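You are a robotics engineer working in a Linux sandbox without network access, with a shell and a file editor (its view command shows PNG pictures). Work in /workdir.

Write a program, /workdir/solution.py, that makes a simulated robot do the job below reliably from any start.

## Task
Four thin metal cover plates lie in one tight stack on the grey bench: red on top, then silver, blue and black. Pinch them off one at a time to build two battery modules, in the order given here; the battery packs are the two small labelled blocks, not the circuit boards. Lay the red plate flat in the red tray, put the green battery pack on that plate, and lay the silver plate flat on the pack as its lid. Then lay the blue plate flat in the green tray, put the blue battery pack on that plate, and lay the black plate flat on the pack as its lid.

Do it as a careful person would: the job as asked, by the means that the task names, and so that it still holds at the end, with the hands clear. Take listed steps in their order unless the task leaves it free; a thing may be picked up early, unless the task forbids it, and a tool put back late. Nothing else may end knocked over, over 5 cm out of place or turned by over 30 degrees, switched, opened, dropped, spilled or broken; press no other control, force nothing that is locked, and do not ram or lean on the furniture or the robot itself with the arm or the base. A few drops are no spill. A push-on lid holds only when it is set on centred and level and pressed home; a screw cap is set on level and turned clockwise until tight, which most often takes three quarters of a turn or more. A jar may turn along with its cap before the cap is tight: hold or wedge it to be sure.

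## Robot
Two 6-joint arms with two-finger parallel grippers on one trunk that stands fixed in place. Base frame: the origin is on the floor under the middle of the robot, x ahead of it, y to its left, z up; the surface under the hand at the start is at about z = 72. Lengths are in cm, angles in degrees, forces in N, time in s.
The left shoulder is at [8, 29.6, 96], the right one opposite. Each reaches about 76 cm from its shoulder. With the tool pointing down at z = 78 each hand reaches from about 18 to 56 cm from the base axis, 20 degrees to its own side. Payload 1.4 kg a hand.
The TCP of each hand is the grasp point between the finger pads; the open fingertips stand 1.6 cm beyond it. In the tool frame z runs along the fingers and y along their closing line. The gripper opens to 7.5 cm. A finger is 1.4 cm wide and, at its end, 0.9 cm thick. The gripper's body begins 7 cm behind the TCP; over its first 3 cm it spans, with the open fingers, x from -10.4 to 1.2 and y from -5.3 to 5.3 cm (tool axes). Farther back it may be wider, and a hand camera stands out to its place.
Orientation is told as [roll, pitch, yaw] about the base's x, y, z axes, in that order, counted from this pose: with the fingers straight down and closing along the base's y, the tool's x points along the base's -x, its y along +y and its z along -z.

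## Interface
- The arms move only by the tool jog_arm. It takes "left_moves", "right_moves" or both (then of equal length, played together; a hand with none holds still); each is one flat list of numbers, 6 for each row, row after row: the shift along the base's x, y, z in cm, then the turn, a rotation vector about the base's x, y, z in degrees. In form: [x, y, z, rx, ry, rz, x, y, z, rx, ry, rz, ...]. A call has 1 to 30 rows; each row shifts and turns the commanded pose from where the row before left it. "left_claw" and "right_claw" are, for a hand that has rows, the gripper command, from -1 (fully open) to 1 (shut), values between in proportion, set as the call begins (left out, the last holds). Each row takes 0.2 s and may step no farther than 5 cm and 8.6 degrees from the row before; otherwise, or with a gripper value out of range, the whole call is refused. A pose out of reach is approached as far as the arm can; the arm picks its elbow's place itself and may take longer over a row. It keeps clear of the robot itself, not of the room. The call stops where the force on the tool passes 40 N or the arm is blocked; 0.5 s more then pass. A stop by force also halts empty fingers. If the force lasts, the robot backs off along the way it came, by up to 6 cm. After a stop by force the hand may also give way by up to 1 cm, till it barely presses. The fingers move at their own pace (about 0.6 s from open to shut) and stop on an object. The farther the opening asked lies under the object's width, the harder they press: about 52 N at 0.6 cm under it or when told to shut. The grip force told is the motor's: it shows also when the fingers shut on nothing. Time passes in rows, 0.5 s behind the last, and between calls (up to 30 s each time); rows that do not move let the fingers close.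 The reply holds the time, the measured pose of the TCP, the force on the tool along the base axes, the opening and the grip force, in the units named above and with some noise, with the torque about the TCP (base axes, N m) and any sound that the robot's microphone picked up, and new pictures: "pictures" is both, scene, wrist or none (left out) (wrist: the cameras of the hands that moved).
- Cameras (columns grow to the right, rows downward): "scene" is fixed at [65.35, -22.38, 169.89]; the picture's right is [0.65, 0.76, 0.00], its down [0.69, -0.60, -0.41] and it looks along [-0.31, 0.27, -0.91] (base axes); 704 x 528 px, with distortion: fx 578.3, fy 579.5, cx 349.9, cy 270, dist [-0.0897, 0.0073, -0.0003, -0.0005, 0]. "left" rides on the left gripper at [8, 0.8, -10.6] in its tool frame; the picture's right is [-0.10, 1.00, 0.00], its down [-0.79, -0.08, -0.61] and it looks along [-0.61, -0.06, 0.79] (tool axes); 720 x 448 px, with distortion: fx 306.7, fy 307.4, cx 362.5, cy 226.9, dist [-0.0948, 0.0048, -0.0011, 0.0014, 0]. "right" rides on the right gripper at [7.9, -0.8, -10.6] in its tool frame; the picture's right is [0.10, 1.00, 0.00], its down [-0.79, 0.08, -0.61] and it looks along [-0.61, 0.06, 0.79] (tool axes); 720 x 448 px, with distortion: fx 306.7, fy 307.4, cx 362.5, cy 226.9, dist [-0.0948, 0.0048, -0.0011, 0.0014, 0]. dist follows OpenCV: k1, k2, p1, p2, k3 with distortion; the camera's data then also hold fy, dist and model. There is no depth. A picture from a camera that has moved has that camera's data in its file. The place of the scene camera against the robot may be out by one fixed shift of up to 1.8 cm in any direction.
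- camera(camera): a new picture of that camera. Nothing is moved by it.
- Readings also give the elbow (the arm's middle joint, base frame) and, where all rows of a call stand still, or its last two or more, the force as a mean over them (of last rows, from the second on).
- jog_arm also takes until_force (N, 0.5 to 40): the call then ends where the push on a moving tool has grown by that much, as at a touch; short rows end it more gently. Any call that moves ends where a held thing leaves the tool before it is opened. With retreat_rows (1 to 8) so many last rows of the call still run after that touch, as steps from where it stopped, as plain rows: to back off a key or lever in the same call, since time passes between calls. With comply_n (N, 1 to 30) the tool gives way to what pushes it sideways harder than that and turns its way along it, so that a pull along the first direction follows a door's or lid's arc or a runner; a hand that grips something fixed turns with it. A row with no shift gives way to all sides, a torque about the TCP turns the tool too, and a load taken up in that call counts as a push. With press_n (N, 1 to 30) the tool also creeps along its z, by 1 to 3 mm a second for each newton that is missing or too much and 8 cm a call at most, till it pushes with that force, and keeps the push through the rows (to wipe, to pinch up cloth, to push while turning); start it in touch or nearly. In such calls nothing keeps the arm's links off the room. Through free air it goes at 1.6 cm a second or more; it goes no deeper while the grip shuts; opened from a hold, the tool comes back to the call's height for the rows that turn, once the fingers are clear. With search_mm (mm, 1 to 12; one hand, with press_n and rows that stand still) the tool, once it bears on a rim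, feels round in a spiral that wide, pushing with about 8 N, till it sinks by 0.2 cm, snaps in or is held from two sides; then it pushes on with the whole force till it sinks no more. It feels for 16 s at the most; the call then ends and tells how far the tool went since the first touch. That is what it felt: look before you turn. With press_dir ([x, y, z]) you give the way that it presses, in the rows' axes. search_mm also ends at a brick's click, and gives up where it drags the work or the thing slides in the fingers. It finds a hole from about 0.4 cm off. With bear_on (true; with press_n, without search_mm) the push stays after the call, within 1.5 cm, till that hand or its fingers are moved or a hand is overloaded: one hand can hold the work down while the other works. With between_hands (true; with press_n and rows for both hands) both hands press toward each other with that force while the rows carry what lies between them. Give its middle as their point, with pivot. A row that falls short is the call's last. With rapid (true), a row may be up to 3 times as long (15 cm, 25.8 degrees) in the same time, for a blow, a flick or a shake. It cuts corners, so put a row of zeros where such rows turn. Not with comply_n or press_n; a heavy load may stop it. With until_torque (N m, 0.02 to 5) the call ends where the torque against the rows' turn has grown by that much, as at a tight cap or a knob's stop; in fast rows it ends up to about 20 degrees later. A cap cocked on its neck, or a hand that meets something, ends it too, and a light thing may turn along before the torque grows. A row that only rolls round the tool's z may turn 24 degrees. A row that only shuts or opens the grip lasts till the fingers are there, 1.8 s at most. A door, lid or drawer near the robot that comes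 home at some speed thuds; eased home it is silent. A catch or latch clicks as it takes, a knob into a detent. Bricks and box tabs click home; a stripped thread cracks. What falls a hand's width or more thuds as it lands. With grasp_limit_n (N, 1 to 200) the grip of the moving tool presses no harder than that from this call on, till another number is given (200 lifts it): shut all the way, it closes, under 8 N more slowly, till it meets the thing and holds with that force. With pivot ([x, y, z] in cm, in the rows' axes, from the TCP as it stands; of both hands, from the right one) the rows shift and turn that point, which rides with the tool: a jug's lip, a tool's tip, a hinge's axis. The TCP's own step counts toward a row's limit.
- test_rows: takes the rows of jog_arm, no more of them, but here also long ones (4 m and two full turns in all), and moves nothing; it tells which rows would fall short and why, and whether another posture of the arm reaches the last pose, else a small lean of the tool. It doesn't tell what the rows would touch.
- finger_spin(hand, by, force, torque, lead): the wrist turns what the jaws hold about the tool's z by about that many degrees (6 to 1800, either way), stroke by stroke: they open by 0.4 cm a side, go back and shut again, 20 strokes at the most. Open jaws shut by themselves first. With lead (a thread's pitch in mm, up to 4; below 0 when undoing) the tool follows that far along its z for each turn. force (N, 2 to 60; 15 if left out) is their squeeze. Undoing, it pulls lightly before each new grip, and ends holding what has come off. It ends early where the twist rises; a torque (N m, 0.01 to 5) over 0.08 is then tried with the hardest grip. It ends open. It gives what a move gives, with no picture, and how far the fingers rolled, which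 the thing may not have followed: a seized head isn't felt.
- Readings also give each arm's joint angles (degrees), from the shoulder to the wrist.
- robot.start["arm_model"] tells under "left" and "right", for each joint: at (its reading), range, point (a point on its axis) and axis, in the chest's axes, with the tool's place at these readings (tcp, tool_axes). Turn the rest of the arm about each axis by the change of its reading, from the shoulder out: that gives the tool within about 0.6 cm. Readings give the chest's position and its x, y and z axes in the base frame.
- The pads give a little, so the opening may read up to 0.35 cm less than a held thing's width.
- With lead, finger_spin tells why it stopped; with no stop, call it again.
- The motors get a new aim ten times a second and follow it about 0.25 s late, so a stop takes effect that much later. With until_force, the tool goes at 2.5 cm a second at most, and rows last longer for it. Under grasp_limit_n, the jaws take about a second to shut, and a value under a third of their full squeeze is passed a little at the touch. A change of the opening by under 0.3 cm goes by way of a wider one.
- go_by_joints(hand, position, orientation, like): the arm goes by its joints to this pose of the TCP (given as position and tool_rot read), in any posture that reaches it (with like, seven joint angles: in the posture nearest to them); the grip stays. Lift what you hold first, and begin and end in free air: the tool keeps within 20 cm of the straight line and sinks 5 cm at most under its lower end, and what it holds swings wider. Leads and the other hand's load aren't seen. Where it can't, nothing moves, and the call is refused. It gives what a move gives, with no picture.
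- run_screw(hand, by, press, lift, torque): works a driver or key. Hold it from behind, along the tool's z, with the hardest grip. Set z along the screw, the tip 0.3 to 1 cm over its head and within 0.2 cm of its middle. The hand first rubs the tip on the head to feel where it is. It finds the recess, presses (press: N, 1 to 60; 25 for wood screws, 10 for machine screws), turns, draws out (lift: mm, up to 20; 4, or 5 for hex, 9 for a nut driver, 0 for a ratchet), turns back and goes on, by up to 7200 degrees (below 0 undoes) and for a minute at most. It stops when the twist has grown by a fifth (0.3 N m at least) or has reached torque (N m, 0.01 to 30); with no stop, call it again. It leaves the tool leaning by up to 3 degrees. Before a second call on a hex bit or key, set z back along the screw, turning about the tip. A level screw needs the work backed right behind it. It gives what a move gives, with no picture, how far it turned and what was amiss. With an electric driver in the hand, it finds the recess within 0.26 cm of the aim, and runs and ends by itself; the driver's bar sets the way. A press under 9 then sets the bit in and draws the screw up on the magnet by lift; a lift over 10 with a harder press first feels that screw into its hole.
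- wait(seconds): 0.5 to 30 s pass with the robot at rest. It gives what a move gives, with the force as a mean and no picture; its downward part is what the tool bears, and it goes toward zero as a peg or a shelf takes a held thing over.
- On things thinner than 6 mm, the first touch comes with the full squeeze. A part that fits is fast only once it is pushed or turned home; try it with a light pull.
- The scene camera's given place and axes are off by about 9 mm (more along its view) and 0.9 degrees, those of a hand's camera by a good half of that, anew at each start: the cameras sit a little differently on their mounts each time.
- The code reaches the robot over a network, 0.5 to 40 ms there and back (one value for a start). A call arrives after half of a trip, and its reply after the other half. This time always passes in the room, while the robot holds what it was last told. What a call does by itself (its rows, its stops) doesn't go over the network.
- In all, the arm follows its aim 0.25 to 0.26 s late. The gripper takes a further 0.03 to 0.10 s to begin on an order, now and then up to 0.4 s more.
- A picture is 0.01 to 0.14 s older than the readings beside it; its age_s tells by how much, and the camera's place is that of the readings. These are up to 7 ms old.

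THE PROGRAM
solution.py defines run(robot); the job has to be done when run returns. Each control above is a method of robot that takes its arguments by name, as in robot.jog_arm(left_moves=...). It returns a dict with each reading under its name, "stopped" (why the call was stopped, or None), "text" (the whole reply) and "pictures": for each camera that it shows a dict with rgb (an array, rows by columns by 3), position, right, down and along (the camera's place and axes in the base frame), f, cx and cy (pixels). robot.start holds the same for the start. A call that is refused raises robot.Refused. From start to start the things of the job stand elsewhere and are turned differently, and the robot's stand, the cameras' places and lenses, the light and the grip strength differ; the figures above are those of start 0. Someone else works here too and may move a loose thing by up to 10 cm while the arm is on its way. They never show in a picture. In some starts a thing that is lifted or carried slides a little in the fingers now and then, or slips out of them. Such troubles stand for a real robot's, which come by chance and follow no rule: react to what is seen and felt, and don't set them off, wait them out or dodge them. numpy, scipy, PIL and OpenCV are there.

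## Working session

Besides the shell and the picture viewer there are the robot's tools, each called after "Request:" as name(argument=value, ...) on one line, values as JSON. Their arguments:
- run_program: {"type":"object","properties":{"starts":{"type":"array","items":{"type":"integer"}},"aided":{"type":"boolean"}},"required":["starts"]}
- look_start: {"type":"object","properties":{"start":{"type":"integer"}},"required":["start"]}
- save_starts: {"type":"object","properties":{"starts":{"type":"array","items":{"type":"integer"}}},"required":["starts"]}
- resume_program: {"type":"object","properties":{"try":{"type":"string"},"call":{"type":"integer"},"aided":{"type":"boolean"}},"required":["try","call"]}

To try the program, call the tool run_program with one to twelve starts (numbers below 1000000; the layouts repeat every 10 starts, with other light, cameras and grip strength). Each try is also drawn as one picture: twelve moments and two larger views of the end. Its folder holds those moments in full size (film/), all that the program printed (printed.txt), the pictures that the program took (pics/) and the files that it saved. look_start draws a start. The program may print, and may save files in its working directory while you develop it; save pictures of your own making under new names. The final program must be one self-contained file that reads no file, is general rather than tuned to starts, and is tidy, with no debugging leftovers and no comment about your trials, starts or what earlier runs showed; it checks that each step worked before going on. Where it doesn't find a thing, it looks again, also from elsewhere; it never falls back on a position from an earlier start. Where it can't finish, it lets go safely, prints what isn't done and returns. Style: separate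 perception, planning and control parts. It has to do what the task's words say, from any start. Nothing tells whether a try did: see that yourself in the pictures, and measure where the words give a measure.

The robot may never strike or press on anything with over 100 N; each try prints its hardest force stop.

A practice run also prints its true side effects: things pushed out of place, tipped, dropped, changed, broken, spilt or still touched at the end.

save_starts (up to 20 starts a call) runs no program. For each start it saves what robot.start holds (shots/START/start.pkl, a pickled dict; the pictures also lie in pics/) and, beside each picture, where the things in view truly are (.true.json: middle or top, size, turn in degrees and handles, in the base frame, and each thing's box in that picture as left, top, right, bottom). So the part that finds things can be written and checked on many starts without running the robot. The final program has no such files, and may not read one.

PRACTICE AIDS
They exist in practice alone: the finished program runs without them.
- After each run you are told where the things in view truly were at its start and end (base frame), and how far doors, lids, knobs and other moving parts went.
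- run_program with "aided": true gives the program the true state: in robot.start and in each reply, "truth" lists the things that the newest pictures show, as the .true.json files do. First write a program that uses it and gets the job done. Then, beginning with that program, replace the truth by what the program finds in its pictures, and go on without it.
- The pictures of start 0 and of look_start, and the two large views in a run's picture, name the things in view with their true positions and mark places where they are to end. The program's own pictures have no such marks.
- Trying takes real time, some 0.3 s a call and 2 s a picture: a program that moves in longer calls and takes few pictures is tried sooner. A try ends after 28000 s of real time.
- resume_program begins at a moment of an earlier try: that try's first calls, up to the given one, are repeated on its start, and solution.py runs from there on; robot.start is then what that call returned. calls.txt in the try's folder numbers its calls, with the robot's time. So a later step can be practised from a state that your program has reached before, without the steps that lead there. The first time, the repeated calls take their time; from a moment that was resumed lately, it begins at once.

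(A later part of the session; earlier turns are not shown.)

```bash
cd /workdir && cat src/80_handling.py src/90_job.py
```

```text
@dataclass
class Load:
    """What a hand holds, how, and where it came from."""

    thing: Thing
    grip: Grip
    origin: Pose


class Worker:
    """Looks at things, takes them and sets them down, with one arm at a time."""

    PARKED = {"left": Pose.level(30, 48, BENCH_Z + 18, 30), "right": Pose.level(30, -48, BENCH_Z + 18, -30)}

    def __init__(self, robot, world, planner):
        self.robot, self.world, self.planner = robot, world, planner
        self.arms = {side: Arm(robot, world.calibration.models[side]) for side in SIDES}
        self.tip_errors = {side: [] for side in SIDES}
        self.deeper = 0.0
        self.arm = self.load = None

    def get_ready(self):
        """Parks both arms."""
        for arm in self.arms.values():
            self.arm = arm
            self.park()

    def rise(self):
        """Brings the working hand into free air, and its commanded pose in order."""
        if self.arm.hand.p[2] < CARRY_Z - 0.6:
            self.arm.lift(CARRY_Z + 1 - self.arm.hand.p[2])
        if self.arm.adrift:
            self.arm.anchor()

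    def go(self, side, hand):
        """Brings a hand there over the top of all things, with the other arm out of the way."""
        arm = self.arms[side]
        if self.arm is not arm:
            self.park()
        self.arm = arm
        self.rise()
        shunned = [thing.pose.p for thing in self.world.known if self.load and thing.shape is not TRAY]
        arm.follow(self.planner.route(side, arm.joints, arm.joints_for(hand), shunned))

    def park(self):
        if self.arm:
            self.go(self.arm.side, self.PARKED[self.arm.side])
            self.arm = None

    def survey(self):
        """The scene camera's view, with both arms out of it."""
        self.park()
        view = View("scene", self.robot.camera(camera="scene")["pictures"]["scene"])
        self.world.calibration.place(view)
        return view

    def look(self):
        """The working hand's view, made true by the trays in it."""
        arm = self.arm
        view = View(arm.side, self.robot.camera(camera=arm.side)["pictures"][arm.side], arm.joints)
        self.world.calibration.place(view)
        solids = hand_solids(arm.opening)
        if self.load:
            solids.append(self.load.grip.holding.inverse @ self.load.thing.shape.body)
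        self.world.watch_trays(view.behind([arm.hand @ solid for solid in solids], 20), arm.hand)
        self.world.calibration.place(view)
        return view.behind([arm.hand @ solid for solid in solids], 7)

    def sight(self, thing):
        """Brings the thing's pose up to date; one that is not about where it was has to be found anew."""
        before, view = thing.pose, self.look()
        if not self.world.update(view, thing):
            raise thing.miss(view)
        change = before.step_to(thing.pose)
        if np.linalg.norm(change[:3]) > 1.5 or np.linalg.norm(change[3:]) > 10:
            thing.whereabouts = area_around(thing.pose.p, 4)
            if before.distance(thing.pose) > 1.5:
                self.planner.tried[thing].clear()
            raise Setback(f"{thing} has been moved")

    def tip_error(self):
        """By how much the hand is taken to be higher than it is, as far as it has been felt."""
        return np.median(self.tip_errors[self.arm.side] or [-0.1])

    def approach(self, thing, side, offset, opening):
        """Comes down, looking, to just over a pose in the thing's axes."""
        hand = thing.pose @ offset
        self.go(side, hand.raised(max(CARRY_Z + 1.5 - hand.p[2], 3.5)))
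        self.planner.tried[thing].append((side, offset))
        self.arm.set_opening(opening)
        self.sight(thing)
        self.arm.slide((thing.pose @ offset).raised(2.5))
        self.sight(thing)

    def touch(self, thing, tip, hand, error):
        """Sets one fingertip on the thing; returns a measure of how high over its top the tip is taken to be."""
        arm = self.arm
        arm.set_opening(2 * abs(tip[1]))
        goal = (thing.pose @ hand).raised(error)
        arm.slide(goal.raised(1.2), goal.raised(0.1))
        give, joints = arm.feel_down(), arm.joints
        arm.lift(1.2)
        return lambda: (thing.pose.inverse @ arm.model.hand(joints) @ tip)[2] + give - thing.shape.size[2]

    def felt_pose(self, plate, grip):
        """The pose for closing on the plate, made true by touching its face with each finger."""
        right, left = self.planner.touches(plate, grip)
        right_error = self.touch(plate, *right, self.tip_error())
        left_error = self.touch(plate, *left, right_error())
        if abs(right_error() - self.tip_error()) > 0.25:
            right_error = self.touch(plate, *right, right_error())
        self.arm.set_opening(plate.shape.opening)
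        self.sight(plate)
        slope, error = np.polyfit([right[0][1], left[0][1]], [right_error(), left_error()], 1)
        if abs(slope) > 0.07:
            raise Setback(f"{plate} does not feel as it looks")
        self.tip_errors[self.arm.side].append(error)
        return plate.pose @ grip.closing.raised(error) @ Pose(R=attitude(0, 0, np.degrees(slope)))

    def pinch(self, plate, grip):
        """Closes the fingers on the edges of a plate, above whatever it lies on. If the hand drifts up
        or down as they close, it starts over and allows for that."""
        arm, stacked, allowance = self.arm, self.world.plate_under(plate), 0.0
        goal = self.felt_pose(plate, grip).raised(-self.deeper if stacked else -0.02)
        for tolerance in (0.06, 0.06, 0.08, 0.12):
            arm.land(goal.raised(allowance), higher=0.035, lower=0.03 if stacked else 0.1)
            arm.set_opening(plate.shape.size[1] - 0.3)
            drift = arm.hand.p[2] - goal.p[2]
            if not arm.holds:
                self.deeper = min(self.deeper + 0.02 * bool(stacked), 0.06)
                break
            if drift < tolerance + 0.01 and (drift > -tolerance or not stacked):
                return True
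            allowance = np.clip(allowance - 0.6 * drift, -0.05, 0.05)
            arm.set_opening(plate.shape.opening)
        return False

    def clasp(self, thing, grip):
        """Closes the fingers on the sides of a thing that leaves room for them."""
        arm = self.arm
        if not self.tip_errors[arm.side] and len(self.world.firm_spots(thing, thing.pose)):
            error = self.touch(thing, *self.planner.touches(thing, grip)[0], self.tip_error())
            arm.set_opening(thing.shape.opening)
            self.sight(thing)
            self.tip_errors[arm.side].append(error())
        play = 0.17 if thing.shape is PLATE else 0.3
        arm.land((thing.pose @ grip.closing).raised(self.tip_error()), higher=play, lower=play)
        arm.set_opening(thing.shape.size[1] - 0.5)
        return abs(arm.opening - thing.shape.size[1]) < 0.45

    def left_behind(self, plate, thoroughly):
        """Whether the plate that lay under the load still shows in its place or, at a thorough look, near it."""
        if self.world.face_shows(self.look(), plate):
            return True
        if thoroughly:
            self.go(self.arm.side, self.planner.standoff(self.arm.side, self.arm.hand.raised(1), 6.5))
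        return thoroughly and self.world.seek(self.look(), plate, area_around(plate.pose.p, 9))

    def take(self, thing, grip):
        """Grips the thing and lifts it, and it alone, to the carrying height."""
        self.approach(thing, grip.side, grip.closing, thing.shape.opening)
        arm, under = self.arm, self.world.plate_under(thing)
        if not (self.pinch(thing, grip) if grip.shallow else self.clasp(thing, grip)) or not arm.holds:
            raise Setback(f"the fingers did not close well on {thing}")
        origin = thing.pose
        along, _, up = origin.inverse @ arm.hand.p - grip.closing.p
        holding = grip.holding.shifted([along, 0, up])
        self.load = Load(thing, replace(grip, holding=holding, spin=arm.joints[5]), origin)
        self.world.lift(thing)
        arm.lift(max(CARRY_Z - origin.p[2], 1.5) + 4 * np.sin(np.radians(origin.tilt)))
        if under and grip.shallow and not self.left_behind(under, thoroughly=len(self.planner.tried[thing]) > 1):
            self.deeper = max(self.deeper - 0.02, -0.06)
            raise Setback(f"{under} did not stay behind")
        self.planner.tried[thing].clear()

    def over(self, goal):
        """The hand's poses with the load at the carrying height over a goal, and at that goal."""
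        cost, goal = self.planner.facing(self.load.grip, goal)
        if np.isinf(cost):
            raise Setback(f"the place for {self.load.thing} is out of reach")
        hand = goal @ self.load.grip.holding
        return hand.raised(max(CARRY_Z - goal.p[2], 1.5)), hand

    def preview(self, under, offset, grip):
        """Looks at what is to bear a thing, from where the hand will hide it as it brings that.
        Tells whether it is where expected; if not, it has to be uncovered first."""
        self.go(grip.side, (self.planner.facing(grip, under.pose @ offset)[1] @ grip.holding).raised(4.5))
        self.arm.set_opening(FULL_OPENING)
        if self.world.load(under):
            return self.world.update(self.look(), under)
        self.sight(under)
        return True

    def carry(self, under, offset):
        """Brings the load up to its place on another thing, following that if it has been moved."""
        for sideways in (0, 6.5, -6.5):
            before, side = under.pose, self.arm.side
            self.go(side, self.planner.standoff(side, self.over(before @ offset)[0], sideways))
            view = self.look()
            if (under.shape is TRAY or self.world.update(view, under)) and before.distance(under.pose) < 2.5:
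                return
        raise under.miss(view)

    def lower(self, goal):
        """Lowers the load at a goal until it is borne."""
        arm = self.arm
        above, hand = self.over(goal)
        if above.distance(arm.hand) > 9 or np.linalg.norm(arm.hand.step_to(above)[3:]) > 20:
            self.go(arm.side, above)
        arm.slide(above, hand.raised(1.0))
        arm.slide(hand.raised(0.1))
        arm.feel_down()
        arm.relax()

    def set_down(self, goal):
        """Lays the load at a goal, lets go, and looks how it lies."""
        arm, thing = self.arm, self.load.thing
        self.lower(goal)
        self.world.put(thing, self.world.rest(thing, arm.hand @ self.load.grip.holding.inverse))
        self.let_go()
        arm.lift(4.5)
        arm.set_opening(FULL_OPENING)
        self.sight(thing)

    def tip_over(self, goal):
        """Sets the load on one edge and draws the fingers off along its faces, so that it settles flat."""
        self.lower(goal)
        self.load.thing.whereabouts = area_around(self.arm.hand.p, 4.5)
        self.let_go()
        self.arm.slide(self.arm.hand @ Pose().raised(3.5))

    def let_go(self):
        self.arm.set_opening(self.load.thing.shape.size[1] + (0.6 if self.load.grip.shallow else 1.2))
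        self.load = None

    def drag(self, thing, side, offset, end):
        """Slides the thing, by the fingertips on its top, to where it can be gripped."""
        self.approach(thing, side, offset, 0.6)
        arm, start = self.arm, (thing.pose @ offset).raised(self.tip_error())
        arm.slide(start.raised(0.2))
        arm.feel_down()
        if arm.hand.p[2] > start.p[2] + 0.55 + np.sin(np.radians(start.tilt)):
            raise Setback(f"the fingers did not get down to {thing}")
        thing.whereabouts = area_around(end.p, 4)
        arm.rub((end @ offset).p - (thing.pose @ offset).p)
        arm.lift(5)
        self.planner.tried[thing].clear()

    def recover(self):
        """Frees the hand after a setback: a load goes back whence it came, a lost one is noted."""
        arm, load = self.arm, self.load
        if load and arm.holds:
            try:
                self.rise()
                self.set_down(load.origin)
            except Setback as setback:
                print(setback)
        if self.load:
            load.thing.whereabouts = area_around(arm.hand.p, 9.5)
            self.let_go()
        elif arm and arm.hand.p[2] < CARRY_Z - 0.6:
            arm.set_opening(min(arm.opening + 1.2, FULL_OPENING))


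# ---------------------------------------------------------------------------
# The job
# ---------------------------------------------------------------------------

class Job:
    """Works on the first step that is not done, again and again, until all are seen to be done."""

    PATIENCE = 24
    CALIBRATION_LOOKS = ((14, -75, 0), (11, -30, 25), (11, 0, 0), (9, 45, 0), (9, 90, 0))

    def __init__(self, robot):
        self.world = World(robot.start)
        self.planner = Planner(self.world)
        self.worker = Worker(robot, self.world, self.planner)
        trays, packs, plates = self.world.trays, self.world.packs, self.world.plates
        self.modules = [(trays["red"], plates["red"], packs["green"], plates["silver"]),
                        (trays["green"], plates["blue"], packs["blue"], plates["black"])]
        self.steps = [step for module in self.modules for step in zip(module[1:], module)]
        self.uncalibrated, self.drags, self.stuck = list(SIDES), Counter(), set()

    def open_steps(self):
        return [(thing, under) for thing, under in self.steps
                if not (thing.known and under.known and self.world.in_place(thing, under))]

    def calibrate(self, side):
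        """Looks at the tray on the arm's side from several postures."""
        sign = 1 if side == "left" else -1
        tray = max(self.world.trays.values(), key=lambda tray: sign * tray.pose.p[1])
        for height, turn, lean in self.CALIBRATION_LOOKS:
            hand = self.planner.viewpoint(side, tray.pose.p, height, sign * turn, lean)
            if hand:
                self.worker.go(side, hand)
                self.worker.look()
        self.uncalibrated.remove(side)

    def confirm(self, thing):
        """Looks at the thing and its neighbours from close by; it counts as lost if it does not show."""
        side = "left" if thing.pose.p[1] > 0 else "right"
        for turn in (0, 60, -60):
            hand = self.planner.viewpoint(side, thing.pose.p, 9, turn)
            if hand:
                self.worker.go(side, hand)
                view = self.worker.look()
                if self.world.update(view, thing):
                    self.world.review(view, thing)
                    return True
        thing.whereabouts = area_around(thing.pose.p, 11)
        return False

    def searches(self, area):
        """Views, and the areas to search in them: first where a thing is likeliest, then everywhere."""
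        for part in (BENCH_AREA,) if area is BENCH_AREA else (area, BENCH_AREA):
            if part is BENCH_AREA:
                yield self.worker.survey(), part
            for side, hand in self.planner.sweep(part):
                self.worker.go(side, hand)
                self.worker.arm.set_opening(FULL_OPENING)
                yield self.worker.look(), overlap(part, area_around(hand.p, 20))

    def find(self, thing):
        if not any(self.world.seek(view, thing, area) and self.confirm(thing)
                   for view, area in self.searches(thing.whereabouts)):
            raise Lost(f"{thing} is nowhere to be seen")

    def set_aside(self, thing, grips, onward=None):
        """Lays the thing on a bare spot of the bench: out of the way, or within reach of a goal."""
        near = thing.pose.p if onward is None else (thing.pose.p + onward.p) / 2
        spot, grip = self.planner.spare_place(self.worker.survey(), thing, grips, near, onward)
        if spot is None:
            raise Setback(f"there is no spare place for {thing}")
        self.take(thing, grip)
        if thing.shape is PACK_ON_SIDE:
            self.worker.tip_over(spot)
        else:
            self.worker.set_down(spot)

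    def place_on(self, under, thing, grips):
        """Where the thing belongs, in the axes of what is to bear it."""
        if under.shape is not TRAY:
            return Pose().raised(under.shape.size[2])
        later = next(module[2:] for module in self.modules if module[0] is under)
        parts = [(thing, grips)] + [(part, self.planner.grips(part, part.pose)) for part in later if part.known]
        place = self.planner.module_place(under, parts)
        if place is None:
            raise Setback(f"there is no room in {under}")
        return under.pose.inverse @ place

    def take(self, thing, grip):
        self.worker.take(thing, grip)
        self.drags[thing] = 0
        self.stuck.discard(thing)

    def drag(self, view, thing, shunned=None):
        """Slides the thing away from a pose, or else to where it can be gripped; tells whether it could."""
        plan = self.planner.drag(view, thing, shunned)
        if plan:
            self.drags[thing] += 1
            self.worker.drag(thing, *plan)
            if thing.stacked_on and self.confirm(thing.stacked_on[-1]):
                thing.stacked_on = ()
        return bool(plan)

    def make_room(self, view, thing):
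        """Takes or drags a neighbour away from a thing that is stuck; tells whether it could."""
        for other in self.world.neighbours(thing):
            load, grips = set(self.world.load(other)), self.planner.grips(other, other.pose)
            self.stuck.add(thing)
            if not load and grips and grips[0].cost < 5:
                self.set_aside(other, grips)
                return True
            if load <= {thing} and self.drag(view, other, thing.pose):
                return True
        return False

    def loosen(self, thing, grips):
        """Moves a thing that is hard to grip, or what hems it in; tells whether it did either."""
        misses = len(self.planner.tried[thing]) * (0.5 if thing.stacked_on else 1.3)
        hardship = misses + min((grip.risk for grip in grips), default=np.inf)
        perched = thing.pose.p[2] > BENCH_Z + 2
        if hardship < 2.8 + 2 * self.drags[thing] + 3.5 * perched:
            return False
        view = self.worker.survey()
        if self.drag(view, thing):
            return True
        if hardship > 8 and (self.make_room(view, thing) or self.drag(view, thing, thing.pose)):
            return True
        if not grips:
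            raise Setback(f"there is no way to take {thing}")
        return False

    def work_on(self, thing, under):
        """Makes one move toward laying the thing on the other."""
        in_the_way = self.stuck.union(self.world.load(thing), self.world.load(under)) - {thing}
        moved = max(in_the_way, key=lambda other: other.layer, default=thing)
        grips = self.planner.grips(moved, moved.pose)
        if self.loosen(moved, grips):
            return
        if in_the_way or moved.shape is PACK_ON_SIDE:
            self.set_aside(moved, grips)
            return
        offset = self.place_on(under, thing, grips)
        grip = self.planner.transfer(grips, under.pose @ offset, self.planner.RELAY_COST + grips[0].cost)[1]
        if grip is None or under.shape is not TRAY and not self.worker.preview(under, offset, grip):
            self.set_aside(thing, grips, under.pose @ offset)
            return
        self.check_next(thing, under)
        self.take(thing, grip)
        self.worker.carry(under, offset)
        self.check_next(thing, under)
        self.worker.set_down(under.pose @ offset)

    def check_next(self, thing, under):
        if self.open_steps()[0] != (thing, under):
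            raise Setback(f"{under} is not in its place")

    def advance(self):
        """Does the next thing that there is to do; tells whether the job is seen to be done."""
        lost = [thing for thing in [*self.world.trays.values(), *(step[0] for step in self.steps)] if not thing.known]
        if self.uncalibrated and not any(thing.shape is TRAY for thing in lost):
            self.calibrate(self.uncalibrated[0])
        elif lost:
            self.find(lost[0])
        elif self.open_steps():
            self.work_on(*self.open_steps()[0])
        else:
            return all([self.confirm(module[-1]) for module in self.modules]) and not self.open_steps()
        return False

    def begin(self):
        self.worker.get_ready()
        view = self.worker.survey()
        for thing in [*self.world.trays.values(), *self.world.packs.values(), self.world.plates["red"]]:
            self.world.seek(view, thing, BENCH_AREA)

    def attempt(self, action):
        """Frees the hand and tries an action; a setback is only told, as the next look shows what it has left."""
        try:
            self.worker.recover()
            return action()
        except Setback as setback:
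            print(setback)
            return None

    def run(self):
        fewest_open, patience = len(self.steps), self.PATIENCE
        try:
            self.attempt(self.begin)
            while patience and not self.attempt(self.advance):
                patience = self.PATIENCE if len(self.open_steps()) < fewest_open else patience - 1
                fewest_open = min(fewest_open, len(self.open_steps()))
        except Exception as reason:
            print(f"The job cannot go on: {reason}.")
        self.attempt(self.worker.park)
        for thing, under in self.open_steps():
            print(f"Not done: {thing} on {under}.")


def run(robot):
    Job(robot).run()
```

```bash
cd /workdir && grep -n -v 'give\|module cpu\|^  look\|^    track .* True' runs/047_start276/out.txt | sed -n 1,110p | cut -c1-170
```

```text
2:    seek the red tray  True cpu 0.5 merit 1.00 vis 1.00 at [42.7  8.5 72. ] err [0.01 0.16 0.05] yaw -1 tilt 0/0
3:    seek the green tray  True cpu 0.5 merit 1.00 vis 1.00 at [ 46.89 -12.19  72.  ] err [-0.5   0.33  0.05] yaw -1 tilt 0/0
4:    seek the green pack  True cpu 3.4 merit 1.00 vis 1.00 at [34.15 29.91 72.  ] err [ 0.34  0.91 -0.  ] yaw -2 tilt 0/0
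5:    seek the blue pack  True cpu 3.4 merit 1.00 vis 1.00 at [60.41 14.14 72.  ] err [-0.12  0.43  0.  ] yaw -1 tilt 0/0
6:    seek the red plate  True cpu 5.7 merit 1.05 vis 1.00 at [ 43.05 -26.4   72.6 ] err [-0.97  0.74 -0.  ] yaw -1 tilt 0/0
19: TAKE the red plate n27 t76 right shallow risk 0.6 strain 0.0 [  0.    0.    0.1   0.    0.  180. ]
28:  felt -0.27 deeper 0.00 [ 0.    0.   -0.27 -0.19  0.   -0.  ]
29:    shut [ 0.1  -0.07 -0.  ] 4.93 16.5
30:  pinch True n53 t121 [ 0.1  -0.07 -0.   -0.22  0.11 -0.16] 4.93 16.5
32:FORCED DROP of the red plate at n58 [47.5  -1.86 76.88]
33:  let go n58 t128 
34: FIND the red plate n59 [ 38.    57.   -11.36   7.64]
36:    seek the red plate  True cpu 3.8 merit 0.85 vis 0.76 at [49.54 -9.1  73.56] err [-0.46 -0.02 -0.16] yaw -1 tilt 15/16
40: TAKE the red plate n65 t147 right deep risk 0.9 strain 0.0 [  1.04  -0.    -0.15 -18.82   0.   179.01]
45:  clasp True n74 t169 [-0.02  0.14 -0.47  0.27 -0.02 -0.03] 4.91 33.9
48:  let go n82 t181 [-0.08 -0.15  0.46 -0.48 -0.   -0.24]
51:  RESULT the red plate [   0.01   -0.18   -0.     -0.09   -0.05 -178.15]
54: TAKE the green pack n92 t202 left deep risk 0.0 strain 0.0 [  0.    0.    0.6   0.    0.  180. ]
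56:    track the green pack False  err [-4.05  8.84 -0.  ] yaw 4 tilt 0/0
57:    seek the green pack  True cpu 1.9 merit 1.00 vis 1.00 at [37.68 20.6  72.  ] err [-0.06  0.24 -0.  ] yaw -0 tilt 0/0
58:the green pack has been moved
59: FIND the green pack n95 [33.64 41.64 16.64 24.64]
61:    seek the green pack  True cpu 1.7 merit 1.00 vis 1.00 at [37.46 20.29 72.  ] err [-0.24 -0.11 -0.  ] yaw -1 tilt 0/0
66: TAKE the green pack n103 t221 left deep risk 0.0 strain 0.0 [  0.    0.    0.6   0.    0.  180. ]
74:  clasp True n118 t241 [-0.15 -0.07 -0.26  0.1   0.23  0.04] 3.72 34.4
75:the left hand lost its load
76:  let go n121 t246 [  5.44 -10.37   6.31 -17.42  -3.16 158.44]
77: FIND the green pack n122 [31.32 50.32  9.63 28.63]
79:    seek the green pack SIDE True cpu 16.1 merit 0.75 vis 0.96 at [41.47 19.52 72.  ] err [-0.33 -0.18  0.  ] yaw 37 tilt 0/90
82:ASIDE the green pack False
84:  spare cpu 0.4 [42.  30.  72.8 45.   0.   0. ]
85: TAKE the green pack n129 t274 left deep risk 0.0 strain 0.0 [  0.    0.    2.2   0.    0.  180. ]
90:  clasp True n136 t286 [-0.    0.03 -0.33 -0.12 -0.1   0.13] 2.13 33.6
91:TIP OVER n138 [42.  30.  72.8 45.   0.   0. ]
92:FORCED DROP of the green pack at n140 [41.3 25.1 78.3]
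93:  let go n140 t292 [   7.33  -15.92    8.2    16.94   32.08 -174.7 ]
94: FIND the green pack n141 [31.8 50.8 15.6 34.6]
96:    seek the green pack  False cpu 14.4 merit 0.61 vis 0.82 at [38.87 19.83 72.  ] 
98:    seek the green pack  False cpu 14.6 merit 0.59 vis 0.78 at [38.75 20.68 72.  ] 
100:    seek the green pack  False cpu 13.5 merit 0.31 vis 0.75 at [42.42 19.17 72.  ] 
102:    seek the green pack  False cpu 17.0 merit 0.30 vis 0.83 at [41.23 16.99 72.  ] 
104:    seek the green pack  False cpu 16.6 merit 0.55 vis 0.83 at [38.29 17.   72.  ] 
106:    seek the green pack  False cpu 1.7  
108:    seek the green pack  False cpu 3.2  
110:    seek the green pack  False cpu 0.6  
112:    seek the green pack  False cpu 18.6 merit 0.64 vis 0.84 at [ 56.91 -22.02  72.  ] 
114:    seek the green pack  False cpu 14.1 merit 0.58 vis 0.69 at [ 37.86 -12.84  72.4 ] 
117:    seek the green pack  False cpu 17.2 merit 0.59 vis 0.80 at [ 56.12 -23.39  72.69] 
119:    seek the green pack  False cpu 13.7 merit 0.58 vis 0.73 at [37.58 -9.35 74.52] 
121:    seek the green pack  False cpu 16.0 merit 0.57 vis 0.80 at [40.67 18.14 72.  ] 
123:    seek the green pack  False cpu 17.1 merit 0.58 vis 0.79 at [ 51.38 -24.24  72.  ] 
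125:    seek the green pack  False cpu 16.5 merit 0.61 vis 0.87 at [ 52.25 -26.99  72.  ] 
127:    seek the green pack  False cpu 15.3 merit 0.60 vis 0.70 at [44.17 -3.8  72.  ] 
129:    seek the green pack  False cpu 18.4 merit 0.53 vis 0.73 at [52.43 -3.12 72.  ] 
131:    seek the green pack  False cpu 12.3 merit 0.63 vis 0.83 at [36.09 11.69 74.52] 
133:    seek the green pack  False cpu 11.3 merit 0.60 vis 0.75 at [35.34 -5.92 72.  ] 
136:    seek the green pack  False cpu 21.5 merit 0.59 vis 0.71 at [ 54.92 -11.12  72.4 ] 
138:    seek the green pack  False cpu 12.5 merit 0.60 vis 0.71 at [41.95 -1.99 72.  ] 
140:    seek the green pack  False cpu 14.8 merit 0.62 vis 0.82 at [ 52.48 -28.08  72.  ] 
142:    seek the green pack  False cpu 16.2 merit 0.55 vis 0.45 at [38.48 18.04 72.  ] 
144:    seek the green pack  False cpu 14.8 merit 0.56 vis 0.68 at [ 55.55 -17.98  74.51] 
146:    seek the green pack  False cpu 9.8 merit 0.28 vis 0.47 at [64.92 37.14 72.  ] 
148:    seek the green pack  False cpu 13.7 merit 0.60 vis 0.73 at [ 35.54 -16.47  74.52] 
150:    seek the green pack  True cpu 8.8 merit 0.64 vis 0.95 at [38.91 18.49 72.  ] err [-0.38 -0.02  0.  ] yaw -1 tilt 0/180
152:    track the green pack False vis 1.00 sup 0.51 sur 3 err [-0.38 -0.02  0.  ] yaw -1 tilt 0/180
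153:    seek the green pack  False cpu 15.1 merit 0.54 vis 0.81 at [38.49 17.32 72.  ] 
157: TAKE the green pack n244 t881 left deep risk 0.9 strain 0.0 [ -0.11   0.     0.9   12.5  -10.93 178.74]
159:    track the green pack False vis 1.00 sup 0.60 sur 2 err [-0.33 -0.14 -0.01] yaw -1 tilt 0/180
160:    seek the green pack  False cpu 14.5 merit 0.58 vis 0.79 at [38.27 20.29 72.  ] 
163:    track the green pack False vis 1.00 sup 0.58 sur 2 err [-0.35 -0.07 -0.01] yaw -1 tilt 0/180
164:    seek the green pack  False cpu 18.6 merit 0.54 vis 0.80 at [37.76 18.08 72.  ] 
166:  clasp True n252 t929 [-0.1   0.02 -0.22 -0.1  -0.2  -0.09] 3.86 57.1
170:  let go n260 t943 [ 0.2   0.04  0.47 -0.15 -0.41  0.05]
172:    track the green pack False vis 1.00 sup 0.64 sur 0 err [-0.56 -0.12 -0.01] yaw -1 tilt 0/180
173:    seek the green pack  False cpu 12.3 merit 0.58 vis 0.72 at [36.06 -2.06 74.53] 
175:  RESULT the green pack [   0.14    0.15    0.      0.03    0.01 -179.35]
177:    track the green pack False vis 1.00 sup 0.57 sur 3 err [-0.51 -0.02 -0.01] yaw -0 tilt 0/180
178:    seek the green pack  False cpu 16.4 merit 0.54 vis 0.70 at [42.48 -4.1  72.  ] 
180: TAKE the silver plate n270 t979 right shallow risk 0.6 strain 0.0 [0.  0.  0.1 0.  0.  0. ]
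189:  felt -0.45 deeper 0.00 [-0.   -0.   -0.45 -0.3   0.    0.  ]
190:    shut [-0.08  0.07 -0.03] 4.9 16.5
191:  pinch True n293 t1032 [-0.08  0.07 -0.03  0.25 -0.11 -0.1 ] 4.9 16.5
193:FORCED DROP of the silver plate at n298 [38.92  8.03 76.05]
194:  let go n298 t1040 [ -1.76  -0.53   3.31  12.49   0.13 179.09]
195: FIND the silver plate n299 [29.42 48.42 -1.47 17.53]
197:    seek the silver plate  True cpu 3.1 merit 0.90 vis 0.88 at [37.62  5.46 74.07] err [-0.52  0.02  0.24] yaw -0 tilt 35/35
200:    track the green pack False vis 0.79 sup 0.55 sur 0 err [-0.48  0.1  -0.02] yaw -0 tilt 0/180
201:    seek the green pack  False cpu 16.0 merit 0.53 vis 0.80 at [41.06  9.11 72.59] 
202:    track the red plate None  err [-0.49 -0.09 -0.01] yaw -1 tilt 0/0
204:  dragplan the silver plate   cpu 0.1 None
205:  dragplan the green pack away  cpu 1.3 ('left', array([   0.27,    0.62,    2.2 ,    0.05,   -0.03, -125.73]))
206:DRAG the green pack n308 [41.32  7.8  72.58] tilt 0 to [45.15 11.01 72.4 ]
208:    track the green pack False vis 0.39 sup 0.62 sur 8 err [-0.48  0.1  -0.02] yaw -0 tilt 0/180
209:    seek the green pack  False cpu 12.6 merit 0.57 vis 0.64 at [40.31 -4.19 72.  ] 
212:    track the green pack False vis 0.35 sup 0.65 sur 3 err [-0.51  0.06 -0.02] yaw -0 tilt 0/180
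213:    seek the green pack  False cpu 13.0 merit 0.56 vis 0.63 at [40.18 -3.96 72.  ] 
216: FIND the green pack n318 [41.15 49.15  7.01 15.01]
218:    seek the green pack  False cpu 16.6 merit 0.58 vis 0.79 at [44.17 12.08 73.37] 
220:    seek the green pack  False cpu 16.8 merit 0.58 vis 0.78 at [44.11 12.   73.49] 
222:    seek the green pack  False cpu 21.0 merit 0.63 vis 0.82 at [ 56.94 -21.89  72.  ] 
224:    seek the green pack  False cpu 14.1 merit 0.58 vis 0.69 at [ 37.81 -12.65  72.4 ] 
227:    seek the green pack SIDE True cpu 13.4 merit 0.80 vis 0.83 at [44.56  7.18 72.59] err [-0.74 -3.46  0.89] yaw 88 tilt 0/177
229:    track the green pack False  err [-0.74 -3.46  0.89] yaw 88 tilt 0/177
230:    seek the green pack  False cpu 16.1 merit 0.56 vis 0.78 at [45.17 11.19 72.4 ] 
231:    track the green pack False  err [-0.74 -3.46  0.89] yaw 88 tilt 0/177
233:    track the green pack False  err [-0.73 -3.46  0.89] yaw 88 tilt 0/177
234:    seek the green pack  False cpu 16.4 merit 0.56 vis 0.78 at [45.26 11.29 72.4 ] 
235:    track the green pack False  err [-0.73 -3.46  0.89] yaw 88 tilt 0/177
237:    track the green pack False  err [-0.74 -3.46  0.89] yaw 88 tilt 0/177
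238:    seek the green pack  False cpu 14.5 merit 0.59 vis 0.71 at [42.11 -3.15 72.  ] 
```

```bash
cd /workdir && cat src/60_planning.py; cat dev/drop.py
```

```text
# ---------------------------------------------------------------------------
# Planning
# ---------------------------------------------------------------------------

@dataclass
class Grip:
    """A way to take a thing across its width: the hand, in the thing's axes, as it closes and as it holds."""

    closing: Pose
    holding: Pose
    shallow: bool
    risk: float
    side: str = None
    strain: float = 0.0
    spin: float = 0.0

    @property
    def cost(self):
        return self.risk + self.strain


class Planner:
    """Chooses grips, places, viewpoints and routes that the arms reach without strain."""

    RELAY_COST = 9.0
    CLEARANCES = (0.0, 0.35, 0.8)
    TIPPING = Pose([0, 0, 0.8], attitude(0, 0, 45))
    FINGER_SECTIONS = ((0.0, -0.4, 0.3, 0.55), (0.9, -0.9, 1.1, 0.8), (2.2, -1.0, 1.4, 1.0), (3.6, -1.1, 1.8, 1.3))
    HAND_CORNERS = np.array([[x, y, z] for (x, z), y in product(((10.4, 8.6), (-10.5, 10.0)), (-4.0, 4.0))])

    def __init__(self, world):
        self.world, self.models = world, world.calibration.models
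        self.tried = defaultdict(list)

    def strain(self, side, hand):
        """How near this pose is to the ends of the arm's reach (infinite beyond), and the wrist's spin."""
        model = self.models[side]
        joints = model.joints_for(hand)
        if joints is None or not 29 < joints[2] < 150:
            return np.inf, 0.0
        if (joints < model.chain.limits[:, 0] + 4).any() or (joints > model.chain.limits[:, 1] - 4).any():
            return np.inf, 0.0
        return (max(0, 50 - joints[2]) / 18) ** 2 + (max(0, abs(joints[5]) - 95) / 20) ** 2, joints[5]

    def column_strain(self, side, hand):
        """The same for coming down to this pose from above."""
        strain, spin = self.strain(side, hand)
        return (strain if np.isinf(strain) else max(strain, self.strain(side, hand.raised(6))[0])), spin

    def has_room(self, hands, gaps, obstacles, margin=0.0):
        """Whether the hand clears the obstacles at each pose, while its fingers move between two gaps."""
        fingers = np.array([[x, sign * y, z] for z, back, front, thickness in self.FINGER_SECTIONS
                            for x in np.linspace(back - margin, front + margin, 6) for sign in (-1, 1)
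                            for y in np.linspace(gaps[0] / 2, gaps[1] / 2 + thickness + margin, 7)])
        points = np.array([hand @ fingers for hand in hands])
        lowest = np.array([(hand @ self.HAND_CORNERS)[:, 2].min() for hand in hands])
        return (points[..., 2] > ground(points, obstacles) - 0.05).all(1) & (lowest > BENCH_Z + 3.5)

    def repeats(self, thing, side, hand):
        """How often the hand has been about there, in the thing's axes, in vain."""
        return sum(other_side == side and other.distance(hand) < 0.5 and abs(wrapped(other.yaw - hand.yaw)) < 20
                   for other_side, other in self.tried[thing])

    @staticmethod
    def plate_grips(shape, plain):
        """Grips on a plate's edges, each finger reaching just beneath its face or well beyond it."""
        _, width, thickness = shape.size
        reaches = (PINCH_DEPTH, 0.4, 0.65)
        depths = zip(reaches, reaches) if plain else product(reaches, repeat=2)
        places, leans = ((0,), (0, 7, 14)) if plain else (np.arange(-4, 5) * 0.8, (0, 7, 14, -12, 24, -24))
        for (right, left), along, lean in product(depths, places, leans):
            shallow = min(right, left) == PINCH_DEPTH
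            if not shallow or 0 <= lean <= 14 and abs(along) < 3:
                roll = np.degrees((right - left) / width)
                tips = Pose([along, 0, thickness - (right + left) / 2], attitude(0, lean, roll))
                hand = tips @ Pose([TIP_EDGE * np.sign(lean), 0, 0])
                askew = np.array([lean / 6, along / 1.2, roll / 3] if shallow else [lean / 16, along / 2.4, roll / 5])
                yield Grip(hand, hand, shallow, askew @ askew + 0.65 - min(right, left))

    @staticmethod
    def pack_grips(shape, plain):
        """Grips on a pack's sides; a rolled hand reaches farther, and the pack turns to its fingers."""
        places, rolls = ((0,), (0,)) if plain else ((0, 1.5, -1.5), (0, 7, -7, 14, -14, 19, -19))
        for depth, along, lean, roll in product((1.6, 1.1), places, (0, 8, 16, 24, 31), rolls):
            tips = [along + 0.8 * np.tan(np.radians(lean)), 0, shape.size[2] - depth + lean / 150]
            holding = Pose(tips, attitude(0, lean))
            closing = holding.raised(2.0 * np.sin(np.radians(abs(roll)))) @ Pose(R=attitude(0, 0, roll))
            askew = np.array([lean / 20, along / 1.2, roll / 8, (1.6 - depth) / 0.4])
            if depth > 1.5 or abs(roll) < 10:
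                yield Grip(closing, holding, False, askew @ askew)

    def grips(self, thing, pose, plain=False):
        """The grips, or just the plain ones, with which the arms can take the thing there, the easiest first."""
        shape, obstacles, grips = thing.shape, self.world.around(thing), []
        can_feel = pose.tilt < 12 and len(self.world.firm_spots(thing, pose)) > 0
        ways = [replace(grip, closing=turn @ grip.closing, holding=turn @ grip.holding)
                for grip in (self.plate_grips if shape is PLATE else self.pack_grips)(shape, plain)
                for turn in (Pose(), Pose().turned(180)) if can_feel or not grip.shallow]
        deepest = [(pose @ grip.closing).raised(-0.25 if shape is PLATE and not grip.shallow else 0) for grip in ways]
        fitting, *roomy = (self.has_room(deepest, (shape.size[1] - 0.6, shape.opening), obstacles, margin)
                           for margin in self.CLEARANCES)
        tightness = 1.6 * np.logical_not(roomy).sum(0)
        for (grip, tight), side in product(compress(zip(ways, tightness), fitting), SIDES):
            strain, spin = self.column_strain(side, pose @ grip.closing)
            if np.isfinite(strain):
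                risk = grip.risk + tight + 3 * (grip.shallow and pose.tilt > 1)
                strain += 0 if plain else self.repeats(thing, side, grip.closing) * (1 if grip.shallow else 2)
                grips.append(replace(grip, risk=risk, side=side, strain=strain, spin=spin))
        return sorted(grips, key=lambda grip: grip.cost)

    def touches(self, plate, grip):
        """For each finger, where its tip is in the hand, and the hand, in the plate's axes, as it alone touches."""
        spots, closing = self.world.firm_spots(plate, plate.pose), grip.closing
        lean = np.degrees(np.arcsin(closing.R[2, 0]))
        across = attitude(closing.yaw)[:, 1]
        if not len(spots):
            raise Setback(f"{plate} would tip at a touch")
        touches = []
        for sign in (-1, 1):
            spot = spots[np.linalg.norm(spots - closing.p - 1.3 * sign * across, axis=1).argmin()]
            half = np.clip((PLATE.opening / 2 + sign * spot @ across) / 2, 0.8, 2.2)
            tip = np.array([-TIP_EDGE * np.sign(round(lean)), sign * half, 0])
            touches.append((tip, Pose(spot, attitude(closing.yaw, lean, -2.5 * sign)) @ Pose(-tip)))
        return touches

    def facing(self, grip, goal):
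        """The cost of bringing a held thing to the goal the easier way round, and the goal turned that way."""
        options = []
        for turned in (goal, Pose(goal.p, attitude(180) @ goal.R)):
            strain, spin = self.column_strain(grip.side, turned @ grip.holding)
            options.append((strain + abs(spin - grip.spin) / 200, turned))
        return min(options, key=lambda option: option[0])

    def transfer(self, grips, goal, limit=np.inf):
        """The cost, under a limit, of the best of these grips for bringing a thing to the goal, and that grip."""
        best, tried = (limit, None), set()
        for grip in grips:
            key = grip.side, grip.holding.p.tobytes(), grip.holding.R.tobytes()
            if grip.cost < best[0] and key not in tried:
                tried.add(key)
                cost = grip.cost + self.facing(grip, goal)[0]
                best = (cost, grip) if cost < best[0] else best
        return best

    def module_place(self, tray, parts):
        """The pose in the tray at which the parts, each given with its grips, are stacked most easily."""
        places = [((along / 4) ** 2 + (across / 1.8) ** 2 + (0.8 if yaw % 90 else 0),
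                   tray.pose @ Pose.level(along, across, TRAY_FLOOR, yaw))
                  for along, across, yaw in product((0, 2, -2, 4.3, -4.3), (0, 1.4, -1.4), range(0, 180, 15))]
        plate, best, lowest = parts[0][0], None, 8 * self.RELAY_COST
        for cost, place in sorted(places, key=lambda option: option[0]):
            if cost >= lowest:
                break
            room = np.vstack([place @ PLATE.footprint(0.8), place @ ring(2.0, PLATE.opening + 2.2, 0.05, 0.0)])
            if np.abs(ground(room, self.world.around(plate)) - place.p[2]).max() > 0.15:
                continue
            goal = place
            for thing, grips in parts:
                direct, grip = self.transfer(grips, goal, min(self.RELAY_COST, lowest - cost))
                cost += direct
                if grip is None and cost < lowest:
                    cost += self.transfer(self.grips(thing, goal, plain=True), goal, lowest - cost)[0]
                goal = goal.raised(thing.shape.size[2])
            if cost < lowest:
                best, lowest = place, cost
        return best

    def spare_place(self, view, thing, grips, near, onward=None):
        """A bare spot, and a grip for it, from which an arm can bring the thing on to a goal; on its way
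        there it may also rest in a tray. A pack on its side is to be set down beyond its tipping point."""
        cluttered, surroundings = self.world.clutter(view), self.world.known
        margin, posture = (5.0, self.TIPPING) if thing.shape is PACK_ON_SIDE else (2.0, Pose())
        points = [np.array([x, y, BENCH_Z]) for x, y in product(range(27, 58, 3), range(-42, 43, 3))]
        best, lowest = (None, None), np.inf
        for point, yaw in product(sorted(points, key=lambda point: np.linalg.norm(point - near)), (0, 45, 90, 135)):
            spot, detour = Pose(point, attitude(yaw)), np.linalg.norm(point - near) / 10
            if detour >= lowest:
                break
            room = spot @ thing.shape.footprint(margin)
            heights = ground(room, surroundings) - BENCH_Z
            if onward and np.allclose(heights, TRAY_FLOOR):
                spot, detour = spot.raised(TRAY_FLOOR), detour + 4
            elif (heights > 0).any() or cluttered(room):
                continue
            cost, grip = self.transfer(grips, spot @ posture, min(lowest - detour, 3 * self.RELAY_COST))
            if grip:
                cost += self.transfer(self.grips(thing.taken_as(thing.shapes[0]), spot, plain=True), onward or spot)[0]
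            if grip and detour + cost < lowest:
                best, lowest = (spot @ posture, grip), detour + cost
        return best

    def slides(self, thing):
        """Costs and halfway and end poses of the straight ways along which the thing slides, never uphill."""
        least = 6 if self.tried[thing] else 1.5
        for heading in range(0, 360, 20):
            way, stations = attitude(heading)[:, 0], [self.world.rest(thing, thing.pose)]
            for distance in np.arange(0.5, 12.1, 0.5):
                stations.append(self.world.rest(thing, stations[-1].shifted(way / 2)))
                if stations[-1].p[2] > min(station.p[2] for station in stations) + 0.06:
                    break
                if distance in (2, 3, 4, 5.5, 7.5, 9.5, 12):
                    yield max(distance, 2 * least - distance) / 4, stations[len(stations) // 2], stations[-2]

    def rubbing_hand(self, thing, halfway, end):
        """The cost, the arm and its fingertips' pose, in the thing's axes, that best slide the thing to the end."""
        pose, (length, width, height) = thing.pose, thing.shape.size
        way = (end.p - pose.p) / end.distance(pose)
        lead = (way @ pose.R - 10 * pose.R[2])[:2] * (1 if thing.shape is PLATE else -1)
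        ideal = np.r_[lead / np.abs(lead / [length / 2 - 1.3, width / 2 - 1.3]).max(), height]
        firm = self.world.firm_spots(thing, pose)
        spots = [ideal, np.array([0, 0, height]), ideal * [1, -1, 1], ideal * [-1, 1, 1]]
        options = []
        for spot, lean, yaw in product(spots, (0, 15, 30, 37), range(0, 360, 30)):
            spot = firm[np.linalg.norm(firm - spot, axis=1).argmin()] if len(firm) else spot
            hands = [Pose(station @ spot, attitude(yaw, lean)) for station in (pose, halfway, end)]
            options.append((np.linalg.norm(spot - ideal) / 3 + lean / 15, hands))
        best, others = (np.inf, None, None), [other for other in self.world.known if other is not thing]
        for cost, hands in sorted(options, key=lambda option: option[0]):
            if cost < best[0] and self.has_room([hand.raised(0.4) for hand in hands], (0, 0.6), others, 0.5).all():
                for side in SIDES:
                    offset = pose.inverse @ hands[0]
                    strain = max(self.column_strain(side, hand)[0] for hand in hands[::2])
                    total = cost + strain + 2 * self.repeats(thing, side, offset)
                    best = (total, side, offset) if total < best[0] else best
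        return best

    def drawback(self, thing, end, shunned):
        """What speaks against sliding the thing to this end: staying near a shunned pose, or else a poor grip."""
        if shunned:
            gain = end.distance(shunned) - thing.pose.distance(shunned)
            return 2 * max(0, 4 - gain) if gain > 1 else np.inf
        return min((grip.risk + grip.strain / 3 for grip in self.grips(thing, end, plain=True)), default=np.inf)

    def drag(self, view, thing, shunned):
        """The arm, its fingertips' pose on the thing, and the end of the thing's best slide."""
        cluttered, best, lowest = self.world.clutter(view), None, 30
        for cost, halfway, end in sorted(self.slides(thing), key=lambda slide: slide[0]):
            if cost < lowest and not any(cluttered(pose @ thing.shape.footprint(0.8)) for pose in (halfway, end)):
                cost += self.drawback(thing, end, shunned)
                effort, side, offset = self.rubbing_hand(thing, halfway, end) if cost < lowest else (np.inf, None, None)
                if cost + effort < lowest:
                    best, lowest = (side, offset, end), cost + effort
        return best

    def heading(self, side, point):
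        """The yaw at which the arm reaches straight out to this point."""
        x, y, _ = point - self.models[side].shoulder.p
        return np.degrees(np.arctan2(y, x))

    def viewpoint(self, side, point, height, turn=0.0, lean=0.0):
        """A pose at that height, turned and leaning about as asked, from which the camera sees the point."""
        for ahead, extra, swing in product((0, 4, 8, 12, 18, 24), (0, 15), (0, 20, -20, 45, -45, 90, -90)):
            level = Pose.level(*point[:2], BENCH_Z + height, self.heading(side, point) + turn + swing)
            hand = level @ Pose([4 - ahead, 0, 0], attitude(0, lean + extra))
            if self.strain(side, hand)[0] < 1.5:
                return hand
        return None

    def sweep(self, area):
        """Arms and poses from which the hands' cameras see an area bit by bit, its middle first."""
        xs, ys = (np.linspace(low, high, 2 * int((high - low) / step) + 3)[1::2]
                  for (low, high), step in zip(area, (10, 18)))
        points = sorted(product(xs, ys), key=lambda point: np.linalg.norm(point - area.mean(1)))
        for turn, (x, y) in product((0, 70), points):
            side = "left" if y > 0 else "right"
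            hand = self.viewpoint(side, np.array([x, y, BENCH_Z]), 13, turn * np.sign(y))
            if hand:
                yield side, hand

    def standoff(self, side, hand, sideways):
        """A pose a little beyond this one, and so far to the side, from which the camera sees under a load."""
        options = [hand.shifted(attitude(hand.yaw) @ [beyond, part * sideways, 0])
                   for part, beyond in product((1, 0.5, 0), (2.5, 1.2, 0))]
        return next((pose for pose in options if self.strain(side, pose)[0] < 3), hand)

    def route(self, side, start, end, shunned=()):
        """Joint angles along a flat arch between two postures, bowed away from some points if it can be."""
        model, shares = self.models[side], np.linspace(0, 1, 13)
        plain = np.linspace(start, end, len(shares))
        hands = [model.hand(joints) for joints in plain]
        chord = hands[-1].p - hands[0].p
        arch = min(0.6, hands[0].distance(hands[-1]) / 25) * np.sqrt(np.sin(np.pi * shares).clip(0))
        heights = hands[0].p[2] + shares * chord[2] + arch
        best, lowest, least_bend = plain, np.inf, min(42, start[2], end[2]) - 2
        for bow in (0, 0.1, -0.1, 0.2, -0.2, 0.3, -0.3):
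            bowed = [Pose([*(hand.p[:2] + bow * np.sin(np.pi * share) * chord[1::-1] * [1, -1]), height], hand.R)
                     for hand, share, height in zip(hands, shares, heights)][1:-1]
            nearness = sum(max(0, 9 - hand.distance(Pose(point))) ** 2 for hand, point in product(bowed, shunned))
            if nearness + 40 * abs(bow) < lowest:
                path = [model.joints_for(hand) for hand in bowed]
                if all(joints is not None and least_bend < joints[2] < 153 for joints in path):
                    best, lowest = [start, *path, end], nearness + 40 * abs(bow)
        return best


# ---- dev: forced drops ----
_DROP=dict(rng=None,count=Counter(),w=None)
DROP_P={'plate':0.65,'pack':0.45}
_follow=Arm.follow; _go=Worker.go
def _go2(w,side,hand):
    _DROP['w']=w; return _go(w,side,hand)
Worker.go=_go2
def _follow2(arm,path):
    w=_DROP['w']
    if _DROP['rng'] is None: _DROP['rng']=np.random.default_rng(int(R.start['pictures']['scene']['rgb'].sum())+DROP_SEED)
    rng=_DROP['rng']
    if w and w.load and arm.holds and _DROP['count'][w.load.thing]<2 and rng.random()<DROP_P[w.load.thing.shape.name]:
        _DROP['count'][w.load.thing]+=1
        aims=arm.aims_along(path,speed=4.5); k=max(1,int(len(aims)*rng.uniform(0.12,1.0)))
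        arm.send(aims[:k])
        claw=1-2*(w.load.thing.shape.size[1]+1.5)/7.5
        arm.send(aims[k:k+2] or aims[-1:],**{arm.side+'_claw':claw})
        raise Setback('FORCED DROP of %s at n%d %s'%(w.load.thing,R.n,arm.hand.p))
    return _follow(arm,path)
Arm.follow=_follow2
DROP_SEED=0
```

```bash
cd /workdir && for d in runs/*; do f=$d/out.txt; [ -f $f ] || continue; u=$(grep -c 'pack.*tilt [0-9]*/1[5-8][0-9]' $f); s=$(grep -c 'pack.*tilt [0-9]*/\(8[0-9]\|9[0-9]\)' $f); fd=$(grep -c 'FORCED DROP' $f); if [ $u -gt 0 -o $s -gt 0 ]; then echo $d upside $u side $s forced $fd; fi; done; ls runs | wc -l; grep -L 'FORCED' runs/*/out.txt | wc -l
```

```text
runs/020_start44 upside 0 side 8 forced 3
runs/020_start49 upside 0 side 8 forced 3
runs/047_start276 upside 37 side 4 forced 3
runs/047_start278 upside 0 side 4 forced 8
153
91
```

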